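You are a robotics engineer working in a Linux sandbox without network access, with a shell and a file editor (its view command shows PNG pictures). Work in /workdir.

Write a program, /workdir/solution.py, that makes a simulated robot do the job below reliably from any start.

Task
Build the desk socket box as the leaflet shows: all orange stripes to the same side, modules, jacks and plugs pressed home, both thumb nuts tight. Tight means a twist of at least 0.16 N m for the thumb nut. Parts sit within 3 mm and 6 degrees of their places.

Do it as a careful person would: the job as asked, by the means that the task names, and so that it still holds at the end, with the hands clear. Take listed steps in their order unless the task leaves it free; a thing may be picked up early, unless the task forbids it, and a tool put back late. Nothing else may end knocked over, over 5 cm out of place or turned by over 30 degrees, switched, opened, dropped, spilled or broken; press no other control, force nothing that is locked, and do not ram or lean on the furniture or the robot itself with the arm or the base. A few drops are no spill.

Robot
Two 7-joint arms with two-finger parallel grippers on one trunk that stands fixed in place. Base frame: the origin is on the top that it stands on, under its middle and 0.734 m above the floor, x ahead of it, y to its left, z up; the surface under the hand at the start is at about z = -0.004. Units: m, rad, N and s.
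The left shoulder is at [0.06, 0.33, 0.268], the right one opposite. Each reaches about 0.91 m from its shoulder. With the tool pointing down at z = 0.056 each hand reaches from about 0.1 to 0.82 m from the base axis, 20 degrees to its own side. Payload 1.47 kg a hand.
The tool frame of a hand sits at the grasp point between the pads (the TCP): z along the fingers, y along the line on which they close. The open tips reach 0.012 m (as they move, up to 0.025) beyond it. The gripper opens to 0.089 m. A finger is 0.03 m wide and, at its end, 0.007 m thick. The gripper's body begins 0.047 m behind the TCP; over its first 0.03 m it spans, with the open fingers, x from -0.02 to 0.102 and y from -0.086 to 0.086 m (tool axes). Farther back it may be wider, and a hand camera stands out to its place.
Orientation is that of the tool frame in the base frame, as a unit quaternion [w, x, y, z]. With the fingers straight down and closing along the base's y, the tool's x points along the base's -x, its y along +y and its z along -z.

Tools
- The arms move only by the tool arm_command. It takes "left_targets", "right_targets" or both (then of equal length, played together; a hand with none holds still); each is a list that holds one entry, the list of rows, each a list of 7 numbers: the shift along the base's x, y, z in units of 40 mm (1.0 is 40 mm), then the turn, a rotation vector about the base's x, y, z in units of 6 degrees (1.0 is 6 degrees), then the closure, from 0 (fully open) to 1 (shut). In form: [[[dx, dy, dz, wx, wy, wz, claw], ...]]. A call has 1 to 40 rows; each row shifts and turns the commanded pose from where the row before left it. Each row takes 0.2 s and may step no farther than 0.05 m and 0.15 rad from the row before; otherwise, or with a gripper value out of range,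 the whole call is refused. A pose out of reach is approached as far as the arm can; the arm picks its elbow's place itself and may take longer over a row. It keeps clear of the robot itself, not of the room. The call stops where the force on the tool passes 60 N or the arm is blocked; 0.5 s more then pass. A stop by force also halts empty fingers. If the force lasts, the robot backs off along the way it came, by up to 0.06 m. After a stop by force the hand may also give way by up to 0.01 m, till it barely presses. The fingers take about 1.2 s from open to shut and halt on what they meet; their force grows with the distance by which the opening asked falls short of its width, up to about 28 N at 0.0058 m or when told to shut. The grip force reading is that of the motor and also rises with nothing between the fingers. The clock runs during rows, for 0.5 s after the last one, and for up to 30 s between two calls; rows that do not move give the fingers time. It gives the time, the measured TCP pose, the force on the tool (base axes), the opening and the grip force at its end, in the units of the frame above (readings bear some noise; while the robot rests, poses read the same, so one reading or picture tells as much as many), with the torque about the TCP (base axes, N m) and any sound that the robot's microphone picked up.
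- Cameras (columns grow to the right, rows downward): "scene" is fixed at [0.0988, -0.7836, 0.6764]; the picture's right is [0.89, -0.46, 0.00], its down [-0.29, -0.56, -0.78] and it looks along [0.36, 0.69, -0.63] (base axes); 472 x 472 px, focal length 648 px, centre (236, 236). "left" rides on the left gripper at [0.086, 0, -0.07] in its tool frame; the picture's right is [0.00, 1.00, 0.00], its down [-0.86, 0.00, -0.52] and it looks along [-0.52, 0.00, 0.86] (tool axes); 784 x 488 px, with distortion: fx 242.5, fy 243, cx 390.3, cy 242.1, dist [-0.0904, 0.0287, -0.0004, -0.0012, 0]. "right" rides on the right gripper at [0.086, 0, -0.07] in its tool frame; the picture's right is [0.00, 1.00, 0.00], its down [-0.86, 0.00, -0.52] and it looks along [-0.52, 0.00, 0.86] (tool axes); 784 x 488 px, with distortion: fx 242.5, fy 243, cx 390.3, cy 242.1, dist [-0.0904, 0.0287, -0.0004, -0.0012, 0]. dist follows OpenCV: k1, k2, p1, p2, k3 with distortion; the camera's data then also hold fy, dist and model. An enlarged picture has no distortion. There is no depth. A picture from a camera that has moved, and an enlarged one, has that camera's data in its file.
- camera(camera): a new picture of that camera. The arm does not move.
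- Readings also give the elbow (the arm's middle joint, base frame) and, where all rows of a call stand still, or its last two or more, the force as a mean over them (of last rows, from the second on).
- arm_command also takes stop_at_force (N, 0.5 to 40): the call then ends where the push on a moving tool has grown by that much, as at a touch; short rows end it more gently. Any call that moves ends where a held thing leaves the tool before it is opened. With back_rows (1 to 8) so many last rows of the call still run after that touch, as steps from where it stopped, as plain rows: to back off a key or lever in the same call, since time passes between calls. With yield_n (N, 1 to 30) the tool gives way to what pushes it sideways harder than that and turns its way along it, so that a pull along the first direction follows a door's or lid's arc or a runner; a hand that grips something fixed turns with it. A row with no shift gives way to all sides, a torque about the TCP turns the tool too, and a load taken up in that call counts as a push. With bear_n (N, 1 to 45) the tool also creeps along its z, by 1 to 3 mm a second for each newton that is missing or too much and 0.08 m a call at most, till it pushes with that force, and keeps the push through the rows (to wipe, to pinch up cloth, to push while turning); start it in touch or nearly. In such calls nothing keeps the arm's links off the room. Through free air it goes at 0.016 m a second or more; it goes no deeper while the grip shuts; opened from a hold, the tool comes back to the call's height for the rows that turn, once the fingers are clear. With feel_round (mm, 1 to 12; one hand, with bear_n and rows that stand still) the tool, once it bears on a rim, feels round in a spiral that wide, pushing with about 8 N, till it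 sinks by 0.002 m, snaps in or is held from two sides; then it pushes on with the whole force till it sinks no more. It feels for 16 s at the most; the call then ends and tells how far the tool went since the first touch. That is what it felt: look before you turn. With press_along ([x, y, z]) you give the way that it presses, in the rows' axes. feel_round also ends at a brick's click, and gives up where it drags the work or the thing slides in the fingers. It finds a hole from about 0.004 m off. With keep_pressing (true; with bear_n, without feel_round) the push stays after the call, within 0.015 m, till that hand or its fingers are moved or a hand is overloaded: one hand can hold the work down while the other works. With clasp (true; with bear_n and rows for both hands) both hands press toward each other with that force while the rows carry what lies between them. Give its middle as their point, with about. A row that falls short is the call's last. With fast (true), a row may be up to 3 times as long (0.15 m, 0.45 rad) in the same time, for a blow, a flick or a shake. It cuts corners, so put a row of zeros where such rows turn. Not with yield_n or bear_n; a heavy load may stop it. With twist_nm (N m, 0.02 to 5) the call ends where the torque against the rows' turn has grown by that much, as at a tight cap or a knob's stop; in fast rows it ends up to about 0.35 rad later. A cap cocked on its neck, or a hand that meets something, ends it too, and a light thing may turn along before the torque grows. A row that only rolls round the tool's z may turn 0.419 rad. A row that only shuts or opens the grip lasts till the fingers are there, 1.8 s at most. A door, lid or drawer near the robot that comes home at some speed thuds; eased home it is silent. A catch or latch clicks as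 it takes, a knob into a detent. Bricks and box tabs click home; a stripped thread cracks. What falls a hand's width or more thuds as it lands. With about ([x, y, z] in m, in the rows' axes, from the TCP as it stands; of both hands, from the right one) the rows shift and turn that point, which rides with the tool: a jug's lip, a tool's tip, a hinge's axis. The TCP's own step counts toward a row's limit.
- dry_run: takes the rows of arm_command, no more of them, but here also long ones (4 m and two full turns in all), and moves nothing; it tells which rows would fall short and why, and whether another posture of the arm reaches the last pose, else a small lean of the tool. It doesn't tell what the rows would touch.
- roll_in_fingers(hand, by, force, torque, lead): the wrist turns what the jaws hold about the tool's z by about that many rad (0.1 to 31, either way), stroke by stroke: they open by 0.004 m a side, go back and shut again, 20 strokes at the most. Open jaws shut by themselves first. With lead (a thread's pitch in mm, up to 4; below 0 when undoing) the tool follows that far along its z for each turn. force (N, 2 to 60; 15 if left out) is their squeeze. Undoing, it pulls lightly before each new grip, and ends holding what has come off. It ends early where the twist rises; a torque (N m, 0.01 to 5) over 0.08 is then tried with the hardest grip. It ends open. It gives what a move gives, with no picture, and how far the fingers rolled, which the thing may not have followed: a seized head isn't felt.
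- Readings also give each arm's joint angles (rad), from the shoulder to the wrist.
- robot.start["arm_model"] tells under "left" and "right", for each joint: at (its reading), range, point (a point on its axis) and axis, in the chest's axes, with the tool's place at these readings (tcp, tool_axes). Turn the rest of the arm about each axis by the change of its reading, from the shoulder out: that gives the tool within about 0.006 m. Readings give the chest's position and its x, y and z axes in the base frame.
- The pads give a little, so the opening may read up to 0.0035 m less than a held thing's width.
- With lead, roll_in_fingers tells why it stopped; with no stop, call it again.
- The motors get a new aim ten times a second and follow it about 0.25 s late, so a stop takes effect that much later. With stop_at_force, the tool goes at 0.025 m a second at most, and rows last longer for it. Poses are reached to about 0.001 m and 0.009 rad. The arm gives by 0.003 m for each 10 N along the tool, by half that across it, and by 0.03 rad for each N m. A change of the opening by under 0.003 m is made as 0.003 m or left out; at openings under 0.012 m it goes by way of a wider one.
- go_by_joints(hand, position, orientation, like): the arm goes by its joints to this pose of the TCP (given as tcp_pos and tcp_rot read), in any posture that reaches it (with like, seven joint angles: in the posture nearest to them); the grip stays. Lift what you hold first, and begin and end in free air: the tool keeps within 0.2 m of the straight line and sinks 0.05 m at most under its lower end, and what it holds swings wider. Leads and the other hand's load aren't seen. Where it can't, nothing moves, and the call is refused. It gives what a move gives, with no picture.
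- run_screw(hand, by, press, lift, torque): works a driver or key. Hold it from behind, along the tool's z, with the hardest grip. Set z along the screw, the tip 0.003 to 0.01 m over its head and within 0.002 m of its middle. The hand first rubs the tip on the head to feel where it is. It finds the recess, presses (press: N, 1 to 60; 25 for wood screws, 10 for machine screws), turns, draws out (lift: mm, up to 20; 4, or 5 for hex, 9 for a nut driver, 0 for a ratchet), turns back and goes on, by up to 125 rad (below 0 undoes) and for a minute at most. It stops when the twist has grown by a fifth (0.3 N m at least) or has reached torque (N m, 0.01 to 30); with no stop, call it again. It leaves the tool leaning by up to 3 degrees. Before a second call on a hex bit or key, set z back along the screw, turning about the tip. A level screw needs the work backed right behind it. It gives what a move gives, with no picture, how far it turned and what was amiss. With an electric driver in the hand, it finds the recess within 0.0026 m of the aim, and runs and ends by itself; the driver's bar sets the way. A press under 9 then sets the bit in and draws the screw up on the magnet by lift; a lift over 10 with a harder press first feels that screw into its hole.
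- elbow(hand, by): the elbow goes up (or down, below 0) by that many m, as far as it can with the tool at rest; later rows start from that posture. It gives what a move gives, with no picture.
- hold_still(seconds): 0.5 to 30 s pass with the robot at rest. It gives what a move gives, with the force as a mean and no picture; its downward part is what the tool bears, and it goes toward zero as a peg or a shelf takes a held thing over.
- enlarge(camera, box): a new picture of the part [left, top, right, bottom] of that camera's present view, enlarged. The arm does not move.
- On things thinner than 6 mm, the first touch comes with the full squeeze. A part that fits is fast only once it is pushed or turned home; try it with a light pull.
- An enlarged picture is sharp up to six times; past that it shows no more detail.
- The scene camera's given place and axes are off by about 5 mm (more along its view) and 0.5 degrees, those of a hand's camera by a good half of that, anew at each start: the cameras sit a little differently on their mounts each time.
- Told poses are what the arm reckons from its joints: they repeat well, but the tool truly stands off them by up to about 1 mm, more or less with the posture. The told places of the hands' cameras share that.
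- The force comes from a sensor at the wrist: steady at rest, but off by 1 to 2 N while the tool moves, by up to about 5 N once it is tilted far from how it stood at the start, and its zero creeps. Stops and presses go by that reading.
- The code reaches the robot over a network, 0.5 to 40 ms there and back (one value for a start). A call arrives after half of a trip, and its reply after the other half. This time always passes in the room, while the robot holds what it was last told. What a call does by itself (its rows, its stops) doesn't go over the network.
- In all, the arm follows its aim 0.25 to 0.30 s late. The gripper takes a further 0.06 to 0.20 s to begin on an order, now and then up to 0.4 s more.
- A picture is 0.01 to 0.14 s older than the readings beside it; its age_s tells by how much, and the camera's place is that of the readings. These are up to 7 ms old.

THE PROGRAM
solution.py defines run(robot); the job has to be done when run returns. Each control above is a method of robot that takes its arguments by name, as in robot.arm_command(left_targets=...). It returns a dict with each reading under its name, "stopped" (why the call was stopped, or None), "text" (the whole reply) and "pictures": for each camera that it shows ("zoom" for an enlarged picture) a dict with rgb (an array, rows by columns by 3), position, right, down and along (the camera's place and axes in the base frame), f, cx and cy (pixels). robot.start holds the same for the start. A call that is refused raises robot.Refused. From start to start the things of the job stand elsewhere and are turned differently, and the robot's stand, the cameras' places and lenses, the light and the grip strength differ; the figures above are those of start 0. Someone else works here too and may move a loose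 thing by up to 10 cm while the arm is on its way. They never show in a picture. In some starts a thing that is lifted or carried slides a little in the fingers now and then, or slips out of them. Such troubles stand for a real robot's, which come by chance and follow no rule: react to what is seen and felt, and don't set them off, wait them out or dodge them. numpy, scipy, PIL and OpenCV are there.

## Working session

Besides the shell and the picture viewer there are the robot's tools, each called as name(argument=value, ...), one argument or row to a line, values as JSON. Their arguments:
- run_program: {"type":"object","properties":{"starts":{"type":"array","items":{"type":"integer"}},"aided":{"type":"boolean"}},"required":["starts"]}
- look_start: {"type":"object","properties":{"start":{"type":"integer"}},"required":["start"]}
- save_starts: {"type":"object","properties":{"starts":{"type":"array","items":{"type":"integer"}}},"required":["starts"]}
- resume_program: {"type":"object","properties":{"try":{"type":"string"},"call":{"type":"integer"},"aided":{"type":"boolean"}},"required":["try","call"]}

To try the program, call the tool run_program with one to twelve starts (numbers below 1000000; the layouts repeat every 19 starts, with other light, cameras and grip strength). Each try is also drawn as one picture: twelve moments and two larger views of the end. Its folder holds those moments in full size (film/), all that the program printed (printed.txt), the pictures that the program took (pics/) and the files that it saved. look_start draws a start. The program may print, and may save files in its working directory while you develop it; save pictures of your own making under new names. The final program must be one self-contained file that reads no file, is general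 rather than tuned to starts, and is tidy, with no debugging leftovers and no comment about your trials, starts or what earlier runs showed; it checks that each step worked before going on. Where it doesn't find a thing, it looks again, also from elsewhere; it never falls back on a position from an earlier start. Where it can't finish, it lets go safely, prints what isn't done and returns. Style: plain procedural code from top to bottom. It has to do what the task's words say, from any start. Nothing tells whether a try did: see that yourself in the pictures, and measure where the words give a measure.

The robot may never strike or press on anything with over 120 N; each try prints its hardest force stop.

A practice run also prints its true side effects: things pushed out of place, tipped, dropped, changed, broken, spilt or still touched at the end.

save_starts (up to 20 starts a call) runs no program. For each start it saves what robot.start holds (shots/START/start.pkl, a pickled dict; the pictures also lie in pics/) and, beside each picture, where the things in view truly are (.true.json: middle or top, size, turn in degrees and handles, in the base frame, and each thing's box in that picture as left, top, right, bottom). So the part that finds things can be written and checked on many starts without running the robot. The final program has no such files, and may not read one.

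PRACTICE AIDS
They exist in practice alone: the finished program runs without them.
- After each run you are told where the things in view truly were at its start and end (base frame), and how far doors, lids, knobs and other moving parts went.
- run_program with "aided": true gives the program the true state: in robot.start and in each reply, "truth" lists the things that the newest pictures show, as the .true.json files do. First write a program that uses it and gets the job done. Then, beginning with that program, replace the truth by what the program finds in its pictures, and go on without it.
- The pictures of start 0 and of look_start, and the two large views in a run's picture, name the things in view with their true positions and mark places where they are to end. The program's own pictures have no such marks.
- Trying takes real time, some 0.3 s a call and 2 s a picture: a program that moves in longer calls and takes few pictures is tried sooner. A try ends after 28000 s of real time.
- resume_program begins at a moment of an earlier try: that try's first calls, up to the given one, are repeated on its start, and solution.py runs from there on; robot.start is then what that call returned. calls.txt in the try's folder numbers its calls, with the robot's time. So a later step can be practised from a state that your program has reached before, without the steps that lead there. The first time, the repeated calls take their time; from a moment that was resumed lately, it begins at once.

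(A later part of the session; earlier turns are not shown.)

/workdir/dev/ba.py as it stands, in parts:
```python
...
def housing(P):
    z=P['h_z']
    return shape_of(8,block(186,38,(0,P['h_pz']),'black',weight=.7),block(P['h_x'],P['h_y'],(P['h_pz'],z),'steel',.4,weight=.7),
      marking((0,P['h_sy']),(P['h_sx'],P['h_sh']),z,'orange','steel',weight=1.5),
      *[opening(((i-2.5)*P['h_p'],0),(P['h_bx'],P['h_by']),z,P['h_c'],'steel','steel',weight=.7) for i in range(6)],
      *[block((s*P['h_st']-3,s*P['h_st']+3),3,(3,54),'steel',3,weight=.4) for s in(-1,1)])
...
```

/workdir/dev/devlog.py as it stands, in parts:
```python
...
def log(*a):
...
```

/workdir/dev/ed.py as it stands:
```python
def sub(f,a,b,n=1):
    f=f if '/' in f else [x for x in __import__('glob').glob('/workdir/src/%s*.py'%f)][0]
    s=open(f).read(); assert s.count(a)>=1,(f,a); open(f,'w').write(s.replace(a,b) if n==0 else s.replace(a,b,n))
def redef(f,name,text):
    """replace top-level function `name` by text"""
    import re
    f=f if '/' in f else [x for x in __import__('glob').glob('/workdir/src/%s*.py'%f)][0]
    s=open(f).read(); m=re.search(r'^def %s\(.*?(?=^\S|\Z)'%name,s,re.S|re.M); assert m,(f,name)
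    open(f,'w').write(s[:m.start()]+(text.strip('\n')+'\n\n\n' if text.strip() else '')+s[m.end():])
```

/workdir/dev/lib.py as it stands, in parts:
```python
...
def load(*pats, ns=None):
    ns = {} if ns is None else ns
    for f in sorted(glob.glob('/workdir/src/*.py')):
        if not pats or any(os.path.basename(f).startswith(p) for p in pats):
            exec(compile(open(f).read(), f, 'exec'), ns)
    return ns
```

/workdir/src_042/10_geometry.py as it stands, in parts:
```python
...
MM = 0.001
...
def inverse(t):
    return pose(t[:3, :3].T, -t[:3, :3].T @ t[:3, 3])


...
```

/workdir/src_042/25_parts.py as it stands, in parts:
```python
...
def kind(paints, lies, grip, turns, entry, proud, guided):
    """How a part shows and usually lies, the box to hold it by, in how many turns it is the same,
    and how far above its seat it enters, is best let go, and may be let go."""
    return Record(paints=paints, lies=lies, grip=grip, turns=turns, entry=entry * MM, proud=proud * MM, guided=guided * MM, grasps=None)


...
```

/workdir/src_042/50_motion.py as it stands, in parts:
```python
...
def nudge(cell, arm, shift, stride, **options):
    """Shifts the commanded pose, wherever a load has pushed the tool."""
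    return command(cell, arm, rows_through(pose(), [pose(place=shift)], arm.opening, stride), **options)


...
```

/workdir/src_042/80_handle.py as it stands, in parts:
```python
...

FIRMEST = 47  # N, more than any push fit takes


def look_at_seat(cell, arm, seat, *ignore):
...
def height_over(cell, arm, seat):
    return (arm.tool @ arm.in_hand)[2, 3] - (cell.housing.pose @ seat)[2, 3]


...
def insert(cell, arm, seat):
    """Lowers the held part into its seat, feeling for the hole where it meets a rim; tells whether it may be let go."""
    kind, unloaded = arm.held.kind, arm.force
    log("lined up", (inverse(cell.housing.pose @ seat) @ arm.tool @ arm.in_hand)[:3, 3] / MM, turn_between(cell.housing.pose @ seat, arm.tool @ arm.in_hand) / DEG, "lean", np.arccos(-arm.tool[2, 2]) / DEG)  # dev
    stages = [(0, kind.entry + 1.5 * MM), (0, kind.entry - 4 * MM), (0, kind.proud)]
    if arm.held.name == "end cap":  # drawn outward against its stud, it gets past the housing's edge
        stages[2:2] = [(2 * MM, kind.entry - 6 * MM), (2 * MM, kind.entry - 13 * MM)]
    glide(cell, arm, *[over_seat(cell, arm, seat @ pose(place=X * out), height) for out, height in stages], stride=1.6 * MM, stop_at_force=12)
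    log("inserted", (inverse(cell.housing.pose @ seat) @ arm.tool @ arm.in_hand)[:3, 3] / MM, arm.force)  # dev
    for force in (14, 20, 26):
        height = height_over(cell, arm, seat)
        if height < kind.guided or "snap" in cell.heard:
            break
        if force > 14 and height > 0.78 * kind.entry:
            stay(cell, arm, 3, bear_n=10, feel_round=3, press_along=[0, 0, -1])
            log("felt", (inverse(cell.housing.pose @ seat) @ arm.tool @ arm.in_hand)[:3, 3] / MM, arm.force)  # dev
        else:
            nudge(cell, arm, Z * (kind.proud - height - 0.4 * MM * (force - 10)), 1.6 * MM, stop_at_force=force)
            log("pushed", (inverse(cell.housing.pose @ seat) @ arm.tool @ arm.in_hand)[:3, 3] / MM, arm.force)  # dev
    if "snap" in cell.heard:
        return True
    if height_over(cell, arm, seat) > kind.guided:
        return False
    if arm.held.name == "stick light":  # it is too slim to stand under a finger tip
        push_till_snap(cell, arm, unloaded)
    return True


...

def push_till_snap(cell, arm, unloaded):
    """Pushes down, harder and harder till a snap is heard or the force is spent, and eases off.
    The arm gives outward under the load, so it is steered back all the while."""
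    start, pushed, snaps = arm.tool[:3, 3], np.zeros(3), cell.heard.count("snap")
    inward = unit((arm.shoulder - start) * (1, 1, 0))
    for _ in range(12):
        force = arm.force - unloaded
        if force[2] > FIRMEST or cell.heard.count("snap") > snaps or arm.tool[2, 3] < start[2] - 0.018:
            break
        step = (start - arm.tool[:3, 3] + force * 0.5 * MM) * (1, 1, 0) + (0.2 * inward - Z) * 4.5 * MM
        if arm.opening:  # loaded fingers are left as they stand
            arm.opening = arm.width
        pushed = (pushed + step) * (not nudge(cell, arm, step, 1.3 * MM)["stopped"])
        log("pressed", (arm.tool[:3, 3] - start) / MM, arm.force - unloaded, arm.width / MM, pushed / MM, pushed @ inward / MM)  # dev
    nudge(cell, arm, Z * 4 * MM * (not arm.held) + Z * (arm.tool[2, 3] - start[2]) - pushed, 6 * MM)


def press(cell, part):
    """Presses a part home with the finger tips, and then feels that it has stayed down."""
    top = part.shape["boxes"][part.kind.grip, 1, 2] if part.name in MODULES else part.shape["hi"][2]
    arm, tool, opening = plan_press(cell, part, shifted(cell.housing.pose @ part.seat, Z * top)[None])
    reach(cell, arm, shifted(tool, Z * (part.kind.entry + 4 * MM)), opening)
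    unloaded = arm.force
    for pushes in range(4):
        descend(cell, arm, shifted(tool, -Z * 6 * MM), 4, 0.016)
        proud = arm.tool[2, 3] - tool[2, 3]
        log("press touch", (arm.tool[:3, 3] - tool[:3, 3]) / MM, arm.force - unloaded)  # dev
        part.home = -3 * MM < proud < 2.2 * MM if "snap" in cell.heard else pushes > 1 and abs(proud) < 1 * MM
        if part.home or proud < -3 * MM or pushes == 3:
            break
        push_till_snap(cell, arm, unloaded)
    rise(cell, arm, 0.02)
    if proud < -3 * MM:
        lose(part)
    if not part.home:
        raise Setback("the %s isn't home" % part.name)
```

View /workdir/v/a.png

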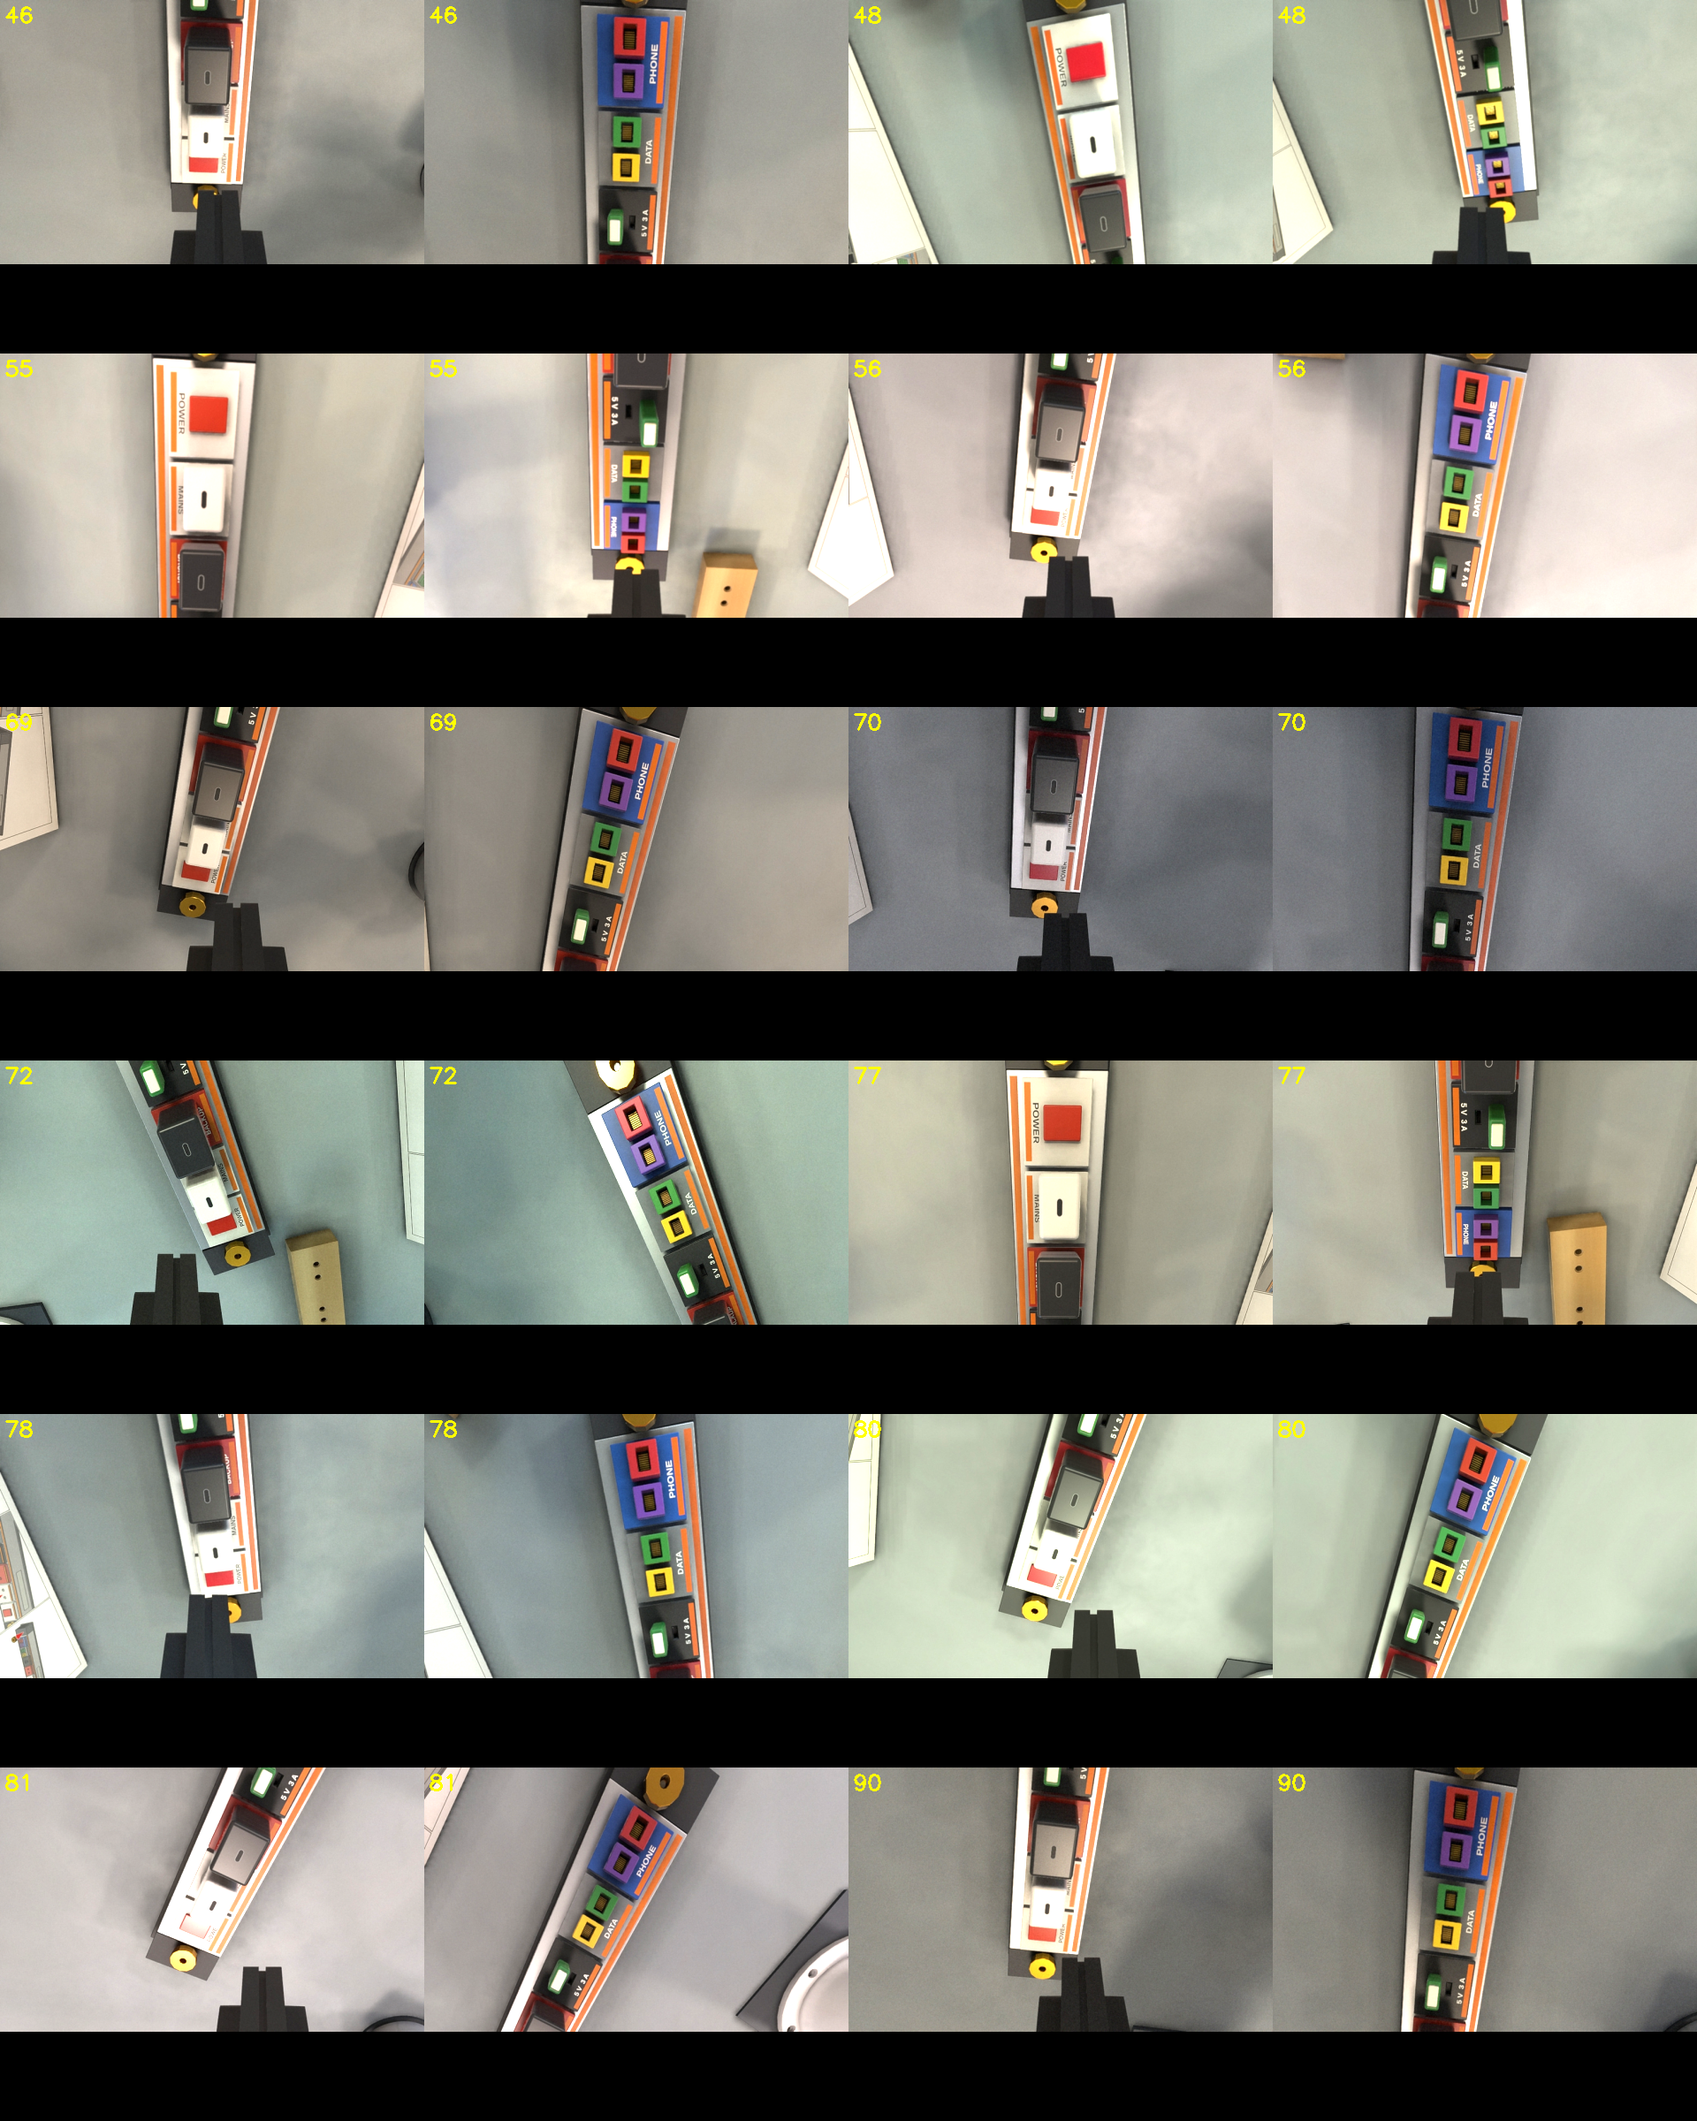

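```bash
cd /workdir && cat > dev/ps.py <<'EOF'
import sys, glob, re, numpy as np
vec=lambda s:[np.array(v.split(),float) for v in re.findall(r'\[([^\]]*)\]',s)]
rows=[]
for run in sys.argv[1:]:
    for d in sorted(glob.glob("/workdir/runs/%s_start*" % run)):
        try: L = open(d + "/log.txt").read().split("\n")
        except Exception: continue
        for l in L:
            if '=====' in l: name=l.split('===== ')[1]; F=[]; Zs=[]; P=[]; slam=False; snap=None
            if 'heard: snap' in l: snap=len(F); slam='limit' in l
            if ' pressed ' in l: F.append(vec(l)[1][2]); Zs.append(vec(l)[0][2])
            if 'press touch' in l: P.append(vec(l)[0][2])
            if 'STATE done' in l and P: rows.append((d.split('/')[-1],name,F,Zs,P,snap,slam))
if __name__=='__main__':
  for key in ('switch','socket','charging','data','phone','jack','charger','adaptor','light'):
    R=[r for r in rows if key in r[1]]; p=np.array([r[4][-1] for r in R])
    print(key,len(R),'no snap',sum(r[5] is None for r in R),'no push',sum(not r[2] for r in R),'proud',np.percentile(p,[0,10,50,90,100]).round(1),'maxF',np.percentile([max(r[2]) for r in R if r[2]],[0,10,50,90,100]).round(0))
    for r in sorted(R,key=lambda r:-r[4][-1])[:4]: print('   ',r[0],r[1],np.round(r[2]),np.round(r[4],1),r[5])
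  print('slams')
  for r in rows:
    if r[6]: print('   ',r[0],r[1],np.round(r[2]),np.round(r[3],1),np.round(r[4],1))
EOF
python3 dev/ps.py 034 037 042; python3 -c "
import pickle; print([l for l in pickle.load(open('shots/0/start.pkl','rb'))['text'].split('\n') if l.startswith(('hardest','stops'))])"; grep -rh "hardest press" runs/00*/ runs/01*/*.txt 2>/dev/null | sort | uniq -c | sort -rn | head -5
```

```text
switch 36 no snap 0 no push 5 proud [0.2 0.7 1.  1.6 2. ] maxF [ 6. 15. 23. 40. 41.]
    034_start49 switch module [9.] [2.9 2. ] 0
    042_start77 switch module [] [1.9] 0
    037_start68 switch module [11. 20. 34. 41.] [2.7 1.6] 3
    042_start48 switch module [] [1.6] 0
socket 72 no snap 0 no push 4 proud [-0.2  0.2  0.5  1.2  2. ] maxF [ 5.  8. 18. 39. 43.]
    042_start48 red socket module [] [2.] 0
    037_start66 red socket module [ 7. 14.] [2.9 1.6] 1
    042_start48 white socket module [8.] [2.8 1.6] 0
    042_start72 red socket module [ 7. 17. 21. 27.] [2.6 1.5] 3
charging 36 no snap 0 no push 4 proud [0.1 0.3 0.6 1.  2. ] maxF [ 7.  8. 23. 38. 41.]
    042_start48 charging module [] [2.] 0
    042_start72 charging module [ 8. 17. 22. 29.] [2.7 1.5] 3
    037_start66 charging module [ 7. 15. 19.] [2.4 1.2] 2
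    037_start67 charging module [7.] [2.3 1.1] 0
data 36 no snap 0 no push 2 proud [-0.   0.1  0.5  1.   1.2] maxF [ 6. 10. 21. 40. 46.]
    037_start68 data module [ 7. 15. 20. 26. 33.] [2.4 1.2] 4
    042_start72 data module [ 8. 15. 25. 29.] [2.4 1.1] 3
    042_start77 data module [6.] [2.4 1. ] 0
    037_start71 data module [] [1.] 0
phone 36 no snap 0 no push 2 proud [0.2 0.3 0.6 1.2 1.6] maxF [ 8. 10. 21. 42. 45.]
    042_start48 phone module [] [1.6] 0
    034_start49 phone module [] [1.6] 0
    034_start47 phone module [ 6. 10.] [2.5 1.4] 1
    034_start52 phone module [12. 23. 34. 45.] [2.4 1.2] 3
jack 144 no snap 0 no push 22 proud [-0.4  0.1  0.5  1.   2. ] maxF [ 2.  6. 13. 27. 53.]
    037_start68 purple jack [] [2.] 0
    034_start47 red jack [4.] [3.8 1.8] 0
    042_start78 green jack [7. 8.] [6.  1.7] 1
    034_start52 green jack [7. 8.] [6.  1.5] 1
charger 33 no snap 0 no push 0 proud [-0.4 -0.   0.6  1.   1.4] maxF [ 7.  8. 17. 34. 38.]
    034_start49 charger [6. 7.] [5.7 1.4] 1
    042_start48 charger [7. 6.] [6.5 1.2] 1
    037_start66 charger [ 6.  8. 16. 22. 20.] [10.8  1.2] 4
    037_start75 charger [ 6. 10. 11.] [6.6 1.1] 2
adaptor 33 no snap 0 no push 0 proud [-0.4  0.2  0.6  1.   1.3] maxF [ 5. 11. 19. 30. 35.]
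    037_start74 adaptor [ 6. 12. 18. 24. 30. 30.] [7.4 1.3] 5
    042_start80 adaptor [ 7. 14. 20. 27. 33.  3.] [7.4 1.2] 5
    042_start77 adaptor [ 7. 12. 11.] [6.8 1. ] 2
    042_start69 adaptor [5. 5.] [7.3 1. ] 1
light 33 no snap 0 no push 0 proud [-0.   0.2  0.6  1.5  2.1] maxF [10. 11. 17. 46. 53.]
    042_start55 stick light [10. 16. 20. 29. 31.] [2.1] 4
    037_start67 stick light [10.  9.] [1.6] 1
    042_start81 stick light [10.  9.] [1.6] 1
    042_start48 stick light [ 9. 11. 15.] [1.6] 2
slams
    034_start49 yellow jack [ 5.  7. 11. 16.  0.] [ -1.5  -5.8  -6.8  -7.8 -11.6] [11.9  0.2]
    034_start54 purple jack [ 6. 14. 18. 22. 27.  3.] [ 0.  -0.2 -0.9 -1.3 -1.8 -5.5] [6.  0.5]
    037_start64 red jack [ 7. 13. 18. 24. 29. 35. 42.  3.] [-0.1 -0.3 -0.5 -1.2 -1.7 -2.2 -2.7 -5.2] [5.6 0.5]
    037_start73 red jack [ 6.  9. 10. 16. 20. 26.  0.] [ -0.7  -2.   -6.5  -6.9  -7.4  -8.  -11.7] [12.4  0.3]
    042_start46 yellow jack [ 6. 11. 16.  0.] [ 0.  -0.6 -1.2 -5.1] [6.  0.8]
    042_start55 yellow jack [ 7.  5. 14. 19.  3.] [ -1.8  -5.9  -7.4  -8.3 -12.3] [12.6  0.3]
    042_start70 yellow jack [ 7. 13. 18. 24.  0.] [-0.3 -0.8 -1.8 -2.5 -6.2] [6.5 0.3]
    042_start70 purple jack [ 6.  6. 12. 18. 22.  1.] [ -1.   -5.6  -6.1  -7.   -8.1 -11.5] [11.8  0.3]
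    042_start80 green jack [ 6. 11. 11. 18. 23. 28.  0.] [ -1.2  -2.2  -6.2  -7.   -7.8  -8.5 -11.6] [12.4  0.6]
    042_start80 purple jack [ 7. 14. 18. 24.  2.] [-0.1 -0.3 -0.8 -1.7 -5.3] [6.3 1. ]
    042_start80 adaptor [ 7. 14. 20. 27. 33.  3.] [-0.1 -0.7 -1.3 -2.  -2.5 -6.2] [7.4 1.2]
[]
```

```bash
cd /workdir && cat > /tmp/p.py <<'EOF'
import sys; sys.argv=['x','037','042']; __name__='x'
exec(open('/workdir/dev/ps.py').read())
for s in sorted({r[0] for r in rows}):
    print(s,' '.join('%.1f'%r[4][-1] for r in rows if r[0]==s))
EOF
python3 /tmp/p.py; grep -n -A8 "def light_shape" src/25_parts.py; grep -n -A6 "def light_shape" src_037/25_parts.py; python3 - <<'EOF'
import json,glob
f=sorted(glob.glob('/workdir/shots/1/pics/*scene*.true.json'))[0]
d=json.load(open(f)); d=d if isinstance(d,list) else d.get('things',d)
for t in d:
    if t['name']=='stick light': print(t)
EOF
```

```text
037_start63 1.1 0.1 0.5 0.6 0.6 0.8 0.7 0.5 0.7 0.9 0.2 0.3 0.5
037_start64 0.2 -0.2 0.5 0.3 -0.0 0.2 0.1 -0.3 -0.0 0.5 0.7 0.2 0.3
037_start65 0.8 0.5 0.4 0.4 0.7 0.4 0.8 0.1 0.6 0.5 0.2 0.5 0.6
037_start66 1.4 0.5 1.6 1.2 0.4 0.5 0.4 1.0 0.2 0.8 1.2 0.1 1.2
037_start67 1.1 0.8 1.4 1.1 0.0 0.2 -0.1 0.5 0.3 0.5 0.3 0.8 1.6
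037_start68 1.6 0.8 1.2 0.9 1.2 0.7 0.5 1.4 2.0 0.8 0.4 0.4 1.3
037_start71 1.4 0.3 0.1 0.6 1.0 1.0 0.4 0.4 -0.1 0.3 0.8 0.2 0.8
037_start73 0.9 0.4 0.1 0.3 0.4 0.4 0.3 -0.3 0.3 0.3 0.1 0.3 1.1
037_start74 0.8 0.8 0.3 0.3 0.0 0.3 -0.0 -0.1 1.1 -0.2 -0.4 1.3 0.8
037_start75 0.7 0.5 0.2 0.3 0.2 0.6 0.7 0.5 0.7 0.2 1.1 0.7 0.4
037_start76 0.7 0.0 0.8 0.4 0.4 0.5 0.6 0.5 0.4 0.6 0.4 0.3 0.3
037_start79 1.0 0.1 0.7 0.6 0.8 1.2 0.9 0.8 0.2 -0.1 -0.0 0.7 -0.0
042_start46 1.0 0.5 0.7 1.0 0.3 0.3 0.8 0.2 0.7 0.7 -0.3 0.5 0.3
042_start48 1.6 1.6 2.0 2.0 0.9 1.6 1.0 0.3 0.9 0.4 1.2 0.7 1.6
042_start55 0.9 0.9 0.7 0.5 0.5 0.7 0.3 0.4 0.4 0.8 0.8 0.5 2.1
042_start56 1.0 0.5 0.2 0.8 0.6 0.5 0.1 0.3 0.4 1.2 0.0 0.3 0.4
042_start69 1.2 0.4 0.9 0.8 0.8 0.7 0.9 0.5 0.6 0.9 0.6 1.0 1.5
042_start70 0.6 0.5 0.0 0.3 0.1 0.3 0.3 -0.4 0.3 -0.2 0.7 0.5 0.3
042_start72 1.5 1.5 1.5 1.5 1.1 0.3 0.3 1.0 0.5 0.1 0.5 -0.4 0.2
042_start77 1.9 0.4 1.2 0.2 1.0 0.3 0.1 0.1 0.2 1.2 0.7 1.0 0.3
042_start78 1.2 0.6 0.8 0.2 -0.0 0.7 1.4 1.7 0.1 0.4 0.1 0.4 0.4
042_start80 0.8 0.7 0.9 0.9 0.8 0.8 1.0 0.6 1.0 0.7 0.6 1.2 1.5
042_start81 0.6 0.5 0.6 0.4 0.7 0.7 0.5 0.6 0.8 0.4 0.8 0.7 1.6
042_start90 1.1 0.6 0.3 0.3 0.3 0.6 0.3 0.1 0.2 0.1 0.4 0.7 0.3
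51:def light_shape():
52-    """The stick light, whose upright edges are rounder than the others."""
53-    edges = [block(10.4, 4.85, (11.4, 46.4), "green", bevel)["edges"] for bevel in (1.2, 2)]
54-    body = dict(block(10, 5, (12, 46), "green"), edges=edges[0][:8] + edges[1][8:])
55-    return shape_of(2, body, block(7, 3.5, (45.4, 47.9), "pin", 1, "green"), block(6, 2.25, (0, 12), "pin"))
56-
57-
58-def housing_shape():
59-    bays = [opening(((i - 2.5) * PITCH, 0), 20.85, DECK, 1.45, "steel", "steel", weight=0.7) for i in range(6)]
50:def light_shape():
51-    """The stick light, whose rounded sides make it look slimmer than it is."""
52-    body = dict(block(10, 5, (12, 46), "green"), edges=block(10.1, 4.5, (11.6, 46), "green", 0.7)["edges"])
53-    return shape_of(2, body, block(7.3, 3.5, (45, 48), "pin", 0.8, "green"), block(6, 2.25, (0, 12), "pin"))
54-
55-
56-def housing_shape():
{'name': 'stick light', 'centre': [0.384, -0.334, 0.038], 'size': [0.02, 0.01, 0.048], 'yaw': -92.0, 'tilt': 0, 'foot_top_z': [0.014, 0.062], 'box': [406, 283, 422, 299]}
```

```bash
cd /workdir && cat > /tmp/p.py <<'EOF'
import sys,pickle; sys.argv=['x','034','037','042']; __name__='x'
exec(open('/workdir/dev/ps.py').read())
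by={}
for r in rows:
    for l in open('runs/%s/log.txt'%r[0]):
        if 'STATE done '+r[1] in l:
            d=pickle.load(open('runs/%s/state/%04d.pkl'%(r[0],int(l.split()[-1])),'rb'))
            t=min((a['tool'] for a in d['arms']),key=lambda t:t[2,3])
            base=np.median([x[4][-1] for x in rows if x[0]==r[0]])
            by.setdefault((r[1].split()[-1] if 'switch' not in r[1] else 'switch',int(round(np.degrees(np.arcsin(t[2,0]))/10)*10)),[]).append(r[4][-1]-base)
for k in sorted(by): print(k,len(by[k]),np.percentile(by[k],[0,50,100]).round(1))
EOF
python3 /tmp/p.py
```

```text
('adaptor', 0) 33 [-0.9 -0.   1. ]
('charger', 0) 33 [-0.9  0.   0.7]
('jack', 0) 142 [-1.  -0.   1.2]
('jack', 20) 1 [0.8 0.8 0.8]
('jack', 30) 1 [0.6 0.6 0.6]
('light', 0) 33 [-0.7  0.1  1.4]
('module', -20) 3 [0.1 0.3 0.5]
('module', 0) 173 [-0.6  0.   1. ]
('module', 20) 3 [0.3 0.4 0.6]
('module', 30) 1 [0.8 0.8 0.8]
('switch', -20) 2 [0.7 1.  1.3]
('switch', 0) 34 [-0.3  0.4  1.6]
```

```bash
cd /workdir && cat > /tmp/e.py <<'EOF'
exec(open('/workdir/dev/ed.py').read())
sub('80', '''def push_till_snap(cell, arm, unloaded):
    """Pushes down, harder and harder till a snap is heard or the force is spent, and eases off.
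    The arm gives outward under the load, so it is steered back all the while."""
    start, pushed, snaps = arm.tool[:3, 3], np.zeros(3), cell.heard.count("snap")
''', '''def push_home(cell, arm, unloaded, enough):
    """Pushes down harder and harder, till the part has snapped in and bears enough or the force is spent, and eases off.
    The arm gives outward under the load, so it is steered back all the while."""
    start, pushed = arm.tool[:3, 3], np.zeros(3)
''')
sub('80', '''        if force[2] > FIRMEST or cell.heard.count("snap") > snaps or arm.tool[2, 3] < start[2] - 0.018:''',
 '''        if force[2] > (enough if "snap" in cell.heard else FIRMEST) or arm.tool[2, 3] < start[2] - (0.008 if arm.held else 0.018):''')
sub('80', '''        pushed = (pushed + step) * (not nudge(cell, arm, step, 1.3 * MM)["stopped"])
        log("pressed", (arm.tool[:3, 3] - start) / MM, arm.force - unloaded, arm.width / MM, pushed / MM, pushed @ inward / MM)  # dev
''', '''        stopped = nudge(cell, arm, step, 1.3 * MM)["stopped"]
        log("pressed", (arm.tool[:3, 3] - start) / MM, arm.force - unloaded, arm.width / MM, pushed / MM, pushed @ inward / MM)  # dev
        pushed = np.zeros(3) if stopped else pushed + step
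        if stopped:
            break
''')
sub('80', '''    if "snap" in cell.heard:
        return True
    if height_over(cell, arm, seat) > kind.guided:
        return False
''', '''    if height_over(cell, arm, seat) > kind.guided and "snap" not in cell.heard:
        return False
''')
sub('80', '''        push_till_snap(cell, arm, unloaded)
    return True''', '''        push_home(cell, arm, unloaded, SEATING)
    return True''')
sub('80', '''        part.home = -3 * MM < proud < 2.2 * MM if "snap"''', '''        part.home = -3 * MM < proud < (1.2 + 0.6 * pushes) * MM if "snap"''')
sub('80', '''        push_till_snap(cell, arm, unloaded)''', '''        push_home(cell, arm, unloaded, SEATING * (pushes + 1))''')
sub('80', '''FIRMEST = 47  # N, more than any push fit takes
''', '''FIRMEST = 47  # N, more than any push fit takes
SEATING = 14  # N, enough to push a part that has snapped in right down
''')
EOF
python3 /tmp/e.py; grep -n "push_till_snap" src/*; dev/B 042; grep -h -A12 "inserted" runs/0{37,42}_*/log.txt | grep -B14 "placed stick light" | grep -E "inserted|pushed|pressed|felt|placed|snap" | awk '/placed/{print last; next} {if ($2=="pressed") last=$0}' | cut -c1-80
```

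```text
start46: 145 SLID:switch; 216 felt:white socket; 248 SLID:red socket; 494 SLID:yellow jack; 512 felt:yellow jack; 676 right arm didn't arrive: None; 695 SLID:purple jack; 710 felt:purple jack; 887 SLID:end cap; 925 felt:end cap; 1137 right arm didn't arrive: None; 1206 SLID:thumb nut; 1685 felt:stick light; 1705 END cpu 241
start48: 385 SLID:yellow jack; 398 felt:yellow jack; 507 felt:green jack; 608 SLID:purple jack; 677 SLID:red jack; 719 felt:red jack; 816 SLID:end cap; 830 felt:end cap; 1036 SLID:thumb nut x2; 1425 SLID:adaptor x2; 1518 END cpu 173
start55: 124 white socket isn't where it was; 399 SLID:yellow jack x2; 469 SLID:green jack; 585 felt:purple jack; 745 felt:end cap x2; 1317 found no clear way for right arm; 1459 felt:stick light; 1485 END cpu 157
start56: 516 felt:green jack; 549 SLID:purple jack; 628 felt:purple jack; 825 felt:end cap; 1060 SLID:thumb nut; 1540 SLID:stick light; 1551 felt:stick light; 1569 END cpu 251
start69: 415 SLID:yellow jack x2; 458 felt:yellow jack; 548 purple jack isn't where it was; 570 SLID:purple jack x2; 608 felt:purple jack; 742 felt:end cap x2; 1403 fingers missed adaptor; 1426 SLID:adaptor; 1494 SLID:stick light; 1527 END cpu 220
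start70: 561 SLID:green jack; 609 felt:green jack; 762 felt:red jack; 854 felt:end cap; 1420 found no clear way for right arm; 1521 SLID:adaptor; 1605 END cpu 187
start72: 101 SLID:switch; 136 white socket isn't where it was; 417 SLID:yellow jack x2; 460 felt:yellow jack; 487 SLID:green jack; 524 felt:green jack; 563 SLID:purple jack; 629 SLID:red jack; 745 felt:end cap; 768 SLID:end cap; 796 felt:end cap; 1318 SLID:charger; 1354 heard: thud ; 1354 charger slipped out of fingers; 1485 SLID:adaptor; 1532 SLID:stick light; 1559 END cpu 242
start77: 316 phone isn't where it was x2; 605 felt:purple jack; 1411 SLID:adaptor x2; 1458 SLID:stick light x2; 1491 END cpu 192
start78: 288 SLID:charging; 464 SLID:yellow jack; 531 SLID:green jack; 708 felt:red jack; 752 felt:end cap x3; 1032 SLID:thumb nut; 1379 SLID:charger; 1522 END cpu 186
start80: 137 felt:switch; 416 SLID:yellow jack x2; 493 SLID:green jack; 591 SLID:purple jack x2; 692 SLID:red jack x2; 792 end cap slipped out of fingers x2; 916 felt:end cap; 1456 charger slipped out of fingers; 1479 SLID:charger; 1632 SLID:stick light; 1654 felt:stick light; 1677 END cpu 225
start81: 183 SLID:; 437 SLID:charging; 586 SLID:yellow jack x2; 672 felt:yellow jack; 746 felt:green jack; 894 felt:red jack; 944 felt:end cap; 1214 SLID:thumb nut; 1238 thumb nut didn't go in; 1685 SLID:stick light; 1698 felt:stick light; 1717 END cpu 235
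start90: 398 SLID:data; 588 SLID:green jack; 628 felt:green jack; 664 SLID:purple jack; 733 felt:purple jack; 787 SLID:red jack; 879 felt:end cap; 925 thumb nut isn't where it was; 947 SLID:thumb nut; 1467 SLID:charger; 1505 charger didn't go in; 1565 SLID:charger x2; 1602 charger didn't go in; 1749 SLID:adaptor; 1763 felt:adaptor; 1806 SLID:stick light; 1828 felt:stick light; 1850 END cpu 246
1441.5 pressed [-0.1 -0.3 -5.3] [-0.1  0.6 13.4] 10.0 [ -3.828  -2.837 -13.5  ] 
1555.0 pressed [-0.5 -0.4 -5.1] [-0.7 -1.  15.7] 10.1 [-2.804 -2.172 -9.   ] 3.4
1582.6 pressed [-0.2 -0.7 -4.3] [-0.7 -5.2 19.6] 9.9 [ -3.673  -2.63  -13.5  ] 4
1574.0 pressed [-0.4 -0.2 -3.6] [ 1.5 -1.4  8.8] 9.9 [-3.111 -1.053 -9.   ] 3.25
1439.9 pressed [-0.4  0.7 -2.6] [ 0.1 -2.3 12. ] 9.9 [-2.068  3.007 -4.5  ] -0.1
1625.7 pressed [-0.4 -0.5 -5.1] [-0.2  0.3 14.2] 10.0 [ -2.656  -5.332 -13.5  ] 
1596.5 pressed [-0.6  0.8 -5.5] [-1.3  0.  18.1] 10.1 [ -3.531   4.74  -13.5  ] 
1555.1 pressed [-0.3 -0.2 -4.6] [-1.4  0.  16.2] 9.9 [ -3.188  -1.611 -13.5  ] 3
1680.2 pressed [-0.2 -0.3 -4.2] [-0.2 -3.  19.1] 9.9 [ -3.361  -1.908 -13.5  ] 3
2012.2 pressed [ -0.3  -0.9 -13. ] [-2.6 -4.5 47.6] 10.1 [ -6.304 -10.716 -40.5 
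1687.9 pressed [-0.4  0.  -4. ] [-0.1  0.1 14.8] 10.0 [-4.219 -2.557 -9.   ] 4.8
1502.8 pressed [-0.6 -0.4 -4.7] [-0.9  0.3 14.9] 9.9 [ -4.753  -1.43  -13.5  ] 4
1466.4 pressed [-0.9  0.1 -4.1] [-2.4  0.2 31. ] 10.1 [ -6.33   -6.822 -22.5  ] 
1553.8 pressed [-0.1  0.2 -3.9] [-1.2  0.4 10.3] 10.0 [-2.47  -1.734 -9.   ] 2.9
1510.0 pressed [-0.5 -0.1 -5.1] [ 0.3 -0.3 14.4] 10.0 [ -3.721  -1.821 -13.5  ] 
1587.7 pressed [-0.5 -0.6 -5.6] [-0.2  0.2 19.1] 9.9 [ -4.996  -4.791 -18.   ] 6
1543.0 pressed [-0.3  0.  -4.7] [ 1.6  0.6 14.1] 9.9 [ -4.075  -1.884 -13.5  ] 4
1475.2 pressed [ -0.9  -2.3 -10.2] [4.3 2.8 9.3] 10.1 [ -5.171  -6.22  -18.   ] 
1506.2 pressed [-0.3 -0.3 -5.2] [-1.1  1.3 14.4] 10.0 [ -2.991  -2.878 -13.5  ] 
1657.2 pressed [ 0.1  0.  -2.9] [-2.  -0.4 11.1] 10.1 [-1.815 -2.178 -9.   ] 2.8
1701.2 pressed [-0.2 -0.6 -3.7] [0.5 1.9 8.7] 10.0 [-2.603 -1.613 -9.   ] 3.0287
1831.6 pressed [ 0.2  0.1 -4.6] [ 0.4  1.2 17.7] 10.0 [ 0.354 -0.628 -9.   ] 0.2
```

```bash
cd /workdir && cat > /tmp/e.py <<'EOF'
exec(open('/workdir/dev/ed.py').read())
sub('80', '''start[2] - (0.008 if arm.held else 0.018):''', '''start[2] - 0.018:''')
sub('80', '''        push_home(cell, arm, unloaded, SEATING)
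''', '''        push_home(cell, arm, unloaded, SEATING)
        arm.in_hand = inverse(arm.tool) @ cell.housing.pose @ seat
''')
EOF
python3 /tmp/e.py; dev/T 042_start90 1380 1700 150 | grep -v TOUCH
```

```text
1384.1 stroke 60.0 False 0.79 [-0.5 -2.5 1.] -0.03 24.3 27.7
1390.5 stroke 60.0 False 0.62 [-0.6 -0.2 0.4] -0.03 24.8 27.9
1395.9 stroke 60.0 False 0.46 [0.5 -3. 0.2] -0.01 24.0 28.3
1401.3 >> stopped in row 8: the torque grew by the amount asked
1401.3 stroke 52.5 True 0.29 [0.1 -0.1 0.7] -0.05 24.0 27.9
1403.6 seat seen 0.87 [-0.47 0.45 0.31] -0.02 {p162}
1403.6 nut seen 0.91 [0.21 -0.05 0.08] 7.88
1406.9 wrench -2.51 0.10 [-3.5 -4.5 11.8] 24.8 [0.30 -0.15 -0.3]
1407.7 wrench -5.58 0.12 [-1. -3.4 7.7] 24.3 [0.12 -0.03 -0.6]
1407.7 seat seen 0.88 [-0.35 -0.12 0.13] -0.08 {p163}
1408.6 wrench -8.55 0.05 [-2.8 -3.7 8.9] 24.0 [0.26 -0.14 -0.9]
1409.4 wrench -11.43 0.22 [-3.1 -3.5 8.9] 23.5 [0.11 -0.26 -1.2]
1410.1 wrench -14.20 0.30 [-3. -3.5 9.] 24.0 [0.28 0.08 -1.1]
1412.4 tightened True 0.04
1413.5 seat seen 0.83 [-0.26 0.23 0.16] -0.11 {p164}
1416.3 ===== charger
1416.3 plan charger 7.59 direct inf here 0.70 there 0.12
1421.9 inspect charger -> charger 0.79 0.79 0.79 [-0.11 0.14 -0.18] [167.84 -64.84 0.34] {p165,166}
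1427.9 gripped charger 35.9 of 36.0 off [0.33 -0.25 0.49] [0.05 -0.00 -0.09] [0.2 0.6 1.1] 28.0
1429.2 load charger 0.79 [0.08 0.02 0.12] [0.04 -0.18 0.04] or 0.81 [-0.03 0.00 0.25] -0.27 {p167}
1435.8 load charger 0.86 [-0.08 -0.04 0.03] [0.11 0.16 0.06] or 0.87 [-0.09 -0.15 0.04] 0.18 {p168}
1440.3 put down charger 0.21 [0.1 0. 0.5]
1442.7 plan charger 4.69 direct 4.69 here 0.20 there 0.12
1451.4 inspect charger -> charger 0.77 0.77 0.77 [-0.03 0.32 -0.10] [-0.00 -0.08 -0.06] {p170,171}
1458.1 gripped charger 35.9 of 36.0 off [-0.60 0.59 0.19] [-0.14 0.05 0.08] [0.2 -0.6 1.6] 27.4
1459.5 load charger 1.0 [0.12 0.00 0.18] [-0.01 0.09 0.00] or 0.94 [-0.08 0.05 0.43] 0.03 {p172}
1467.1 load charger 0.41 [0.22 -0.03 0.22] [-0.05 -0.16 -0.00] or 0.95 [-3.62 -0.07 7.84] 3.76 {p173}
1467.1 SLID
1467.1 seat seen 0.92 [-0.40 0.16 0.27] 0.06 {p174}
1468.3 load charger 0.92 [0.01 -0.00 -0.03] [0.00 -0.03 -0.00] or 0.91 [1.62 -0.00 -4.57] -4.44 {p175}
1468.3 seat seen 0.93 [-0.04 -0.19 0.51] -0.00 {p176}
1470.4 lined up [-0.23 -0.00 22.26] [-0.36 -0.00 -0.23] lean 46.31
1473.4 inserted [-0.27 0.37 14.39] [-0.4 0.6 1.3]
1475.0 pushed [-0.19 0.27 14.39] [-0.1 0.6 1.8]
1477.1 pushed [-0.59 0.77 14.29] [-0.1 0.5 0.8]
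1479.3 pushed [-0.93 0.08 14.53] [-0.2 1.4 1.4]
1481.0 load charger 0.92 [0.01 -0.01 -0.04] [0.04 -0.03 -0.01] or 1.0 [1.84 0.09 -4.81] -4.32 {p177}
1481.0 seat seen 0.93 [0.19 -0.10 0.59] -0.01 {p178}
1483.1 lined up [-0.79 -0.15 22.76] [-0.13 0.06 0.09] lean 46.41
1485.9 inserted [0.60 0.40 14.42] [-0.4 0.3 1.5]
1487.7 pushed [0.31 0.78 14.30] [-0.2 0.8 1.2]
1489.6 pushed [0.19 0.08 14.59] [-0.2 0. 2.1]
1492.0 pushed [-0.00 0.52 14.35] [-0.2 1. 1.2]
1493.7 load charger 0.89 [0.02 -0.00 -0.02] [-0.01 0.02 0.] or 1.0 [1.85 0.10 -4.79] -4.26 {p179}
1493.7 seat seen 0.94 [-0.17 0.07 0.26] 0.02 {p180}
1495.8 lined up [-0.73 0.30 22.61] [0.24 0.35 -0.22] lean 46.66
1498.6 inserted [0.64 0.36 14.62] [-0.4 0.6 0.9]
1500.3 pushed [0.76 -0.03 14.57] [-0.2 0.3 1.3]
1502.2 pushed [0.44 0.14 14.56] [0. 1. 1.1]
1504.6 pushed [0.07 0.76 14.52] [-0.3 0.8 1.5]
1505.5 SETBACK the charger didn't go in
1514.8 load charger 0.83 [-0.02 -0.01 -0.02] [0.01 0.01 -0.00] or 0.91 [-0.56 0.50 0.96] 0.50 {p181}
1519.0 put down charger -0.63 [0.1 -0.6 1.9]
1524.4 housing [273.57 -13.36 -6.53] [0.06 0.14 -88.04] 0.81 {p183}
1533.8 housing [273.40 -13.40 -6.65] [0.08 0.15 -88.04] 0.82 {p184}
1533.8 FOUND [('housing', 1.0), ('leaflet', 0.0), ('stand', 0.87), ('switch module', 0.5), ('white socket module', 0.5), ('red socket module', 0.5), (
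1543.9 ===== charger
1543.9 plan charger 4.70 direct 4.70 here 0.20 there 0.12
1549.0 inspect charger -> charger 0.81 0.81 0.81 [0.33 0.52 0.19] [0.11 -0.07 -0.10] {p185,186}
1554.8 gripped charger 35.9 of 36.0 off [0.17 -0.07 -0.06] [-0.15 -0.29 -0.09] [0.1 -0.6 1.8] 27.9
1556.1 load charger 0.93 [-0.13 0.02 -0.02] [-0.08 0.05 0.03] or 0.95 [-2.12 -0.15 4.68] 3.99 {p187}
1557.2 refused right from [0.394 -0.034 0.106] [0.515 0.037 0.024 2.499 1.257 0.639 0.988] to [0.293 0.059 0.133] [0.749 0.569 0. 1.653 0.527 1.644 -2
1565.6 load charger 0.47 [-0.11 -0.11 -0.06] [-0.1 0.06 -0.03] or 0.93 [-4.88 -0.13 6.91] 2.51 {p188}
1565.6 SLID
1565.6 seat seen 0.92 [-0.17 -0.71 0.24] 0.07 {p189}
1566.7 load charger 0.73 [-0.00 -0.00 0.11] [-0.02 0.28 0.00] or 0.95 [-0.80 -0.03 1.19] 0.41 {p190}
1566.7 SLID
1566.7 seat seen 0.92 [-0.17 -0.02 0.07] 0.01 {p191}
1568.8 lined up [-0.61 0.57 22.00] [0.16 -0.40 -0.36] lean 46.77
1571.8 inserted [0.02 0.26 14.18] [-0.2 0.6 1.4]
1573.3 pushed [0.13 0.55 14.18] [-0.3 0.3 1.5]
1575.3 pushed [-0.14 0.34 14.22] [-0.3 1.3 1.3]
1577.4 pushed [0.23 0.46 14.18] [-0.1 0.6 1.4]
1578.3 load charger 0.93 [0.05 -0.01 0.03] [-0.03 0.08 0.00] or 0.93 [0.32 -0.02 -0.25] 0.18 {p192}
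1578.3 seat seen 0.92 [-0.06 0.00 0.10] -0.00 {p193}
1580.5 lined up [1.02 0.90 22.95] [-0.36 0.07 0.1] lean 47.19
1583.2 inserted [-0.44 -0.27 14.38] [-0.3 0.6 1.1]
1584.9 pushed [-1.01 0.24 14.29] [-0.3 1.3 1.1]
1586.8 pushed [-0.49 -0.45 14.34] [-0.4 0.5 1.8]
1588.9 pushed [-0.67 0.23 14.28] [0.1 0.3 1.5]
1590.7 load charger 0.96 [0.01 -0.00 -0.01] [-0.03 0.01 0.00] or 0.95 [0.14 -0.00 -0.15] 0.05 {p194}
1590.7 seat seen 0.96 [0.04 0.2 0.27] 0.00 {p195}
1592.8 lined up [0.05 0.35 22.13] [-0.27 -0.06 -0.34] lean 47.03
1595.6 inserted [0.16 0.35 13.92] [-0.3 0.7 1.3]
1597.3 pushed [-0.13 0.68 13.98] [-0.1 0.6 1.2]
1599.3 pushed [0.00 0.27 13.98] [0.1 0.9 1.]
1601.5 pushed [0.14 0.77 13.98] [0.2 1.4 1.7]
1602.5 SETBACK the charger didn't go in
1610.9 load charger 0.88 [-0.03 -0.00 -0.00] [-0.01 -0.03 0.00] or 0.97 [1.49 0.17 -4.64] -4.99 {p196}
1615.3 put down charger -1.07 [0.1 1.1 0.4]
1622.5 housing [273.30 -14.14 -6.76] [-0.00 -0.16 -88.03] 0.86 {p198}
1631.4 housing [273.63 -13.95 -6.64] [-0.01 -0.12 -88.04] 0.86 {p199}
1631.4 FOUND [('housing', 1.0), ('leaflet', 0.0), ('stand', 0.87), ('switch module', 0.5), ('white socket module', 0.5), ('red socket module', 0.5), (
1642.7 ===== charger
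1642.7 plan charger 4.69 direct 4.69 here 0.20 there 0.12
1648.6 inspect charger -> charger 0.80 0.80 0.80 [-0.46 0.09 0.06] [0.00 0.04 -0.43] {p200,201}
1654.5 gripped charger 35.9 of 36.0 off [0.63 -0.19 -0.07] [-0.00 0.06 0.02] [0.1 1.1 0.] 28.0
1655.8 load charger 0.84 [0.05 -0.02 0.12] [-0.01 0.02 -0.00] or 0.85 [-0.24 0.00 0.44] -0.05 {p202}
1663.1 load charger 0.85 [-0.10 -0.00 0.02] [-0.00 -0.02 0.00] or 0.89 [-0.68 0.09 2.48] 3.03 {p203}
1663.1 seat seen 0.93 [-0.23 -0.01 0.35] 0.08 {p204}
1665.2 lined up [1.51 0.57 22.25] [-0.24 0.32 -0.17] lean 50.31
1668.0 inserted [-0.42 0.29 10.03] [1. -1. 7.3]
1679.4 press touch [0.12 0.53 9.62] [-0.1 0.1 0.3]
1680.8 pressed [0. 0.3 -0.9] [-0.4 -0.4 5.5] 0.0 [-0.48 -0.73 -4.5] 0.88
1682.1 pressed [-0.3 0. -3.3] [-0.3 -1.6 9.5] 0.0 [-1.11 -2.02 -9.] 2.31
1683.5 pressed [-0.2 -0.4 -4.1] [-0.7 -0.3 14.3] 0.0 [-1.39 -3.61 -13.5] 3.84
1684.8 pressed [-0.2 -0.4 -5.3] [-1. -2.4 21.] 0.0 [-1.97 -4.15 -18.] 4.59
1686.2 >> heard: snap
1686.2 pressed [-0.5 -0.4 -9.3] [-1.3 -0.8 20.9] 0.0 [-2.71 -5.74 -22.5] 6.34
1689.3 press touch [0.62 -0.16 0.42] [0.1 -0.2 -0.1]
1691.3 ===== adaptor
1691.3 plan adaptor 7.69 direct inf here 0.68 there 0.09
1698.2 inspect adaptor -> adaptor 0.59 0.59 0.59 [0.53 -0.05 -0.89] [-0.06 1.20 -0.55] {p205,206}
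```

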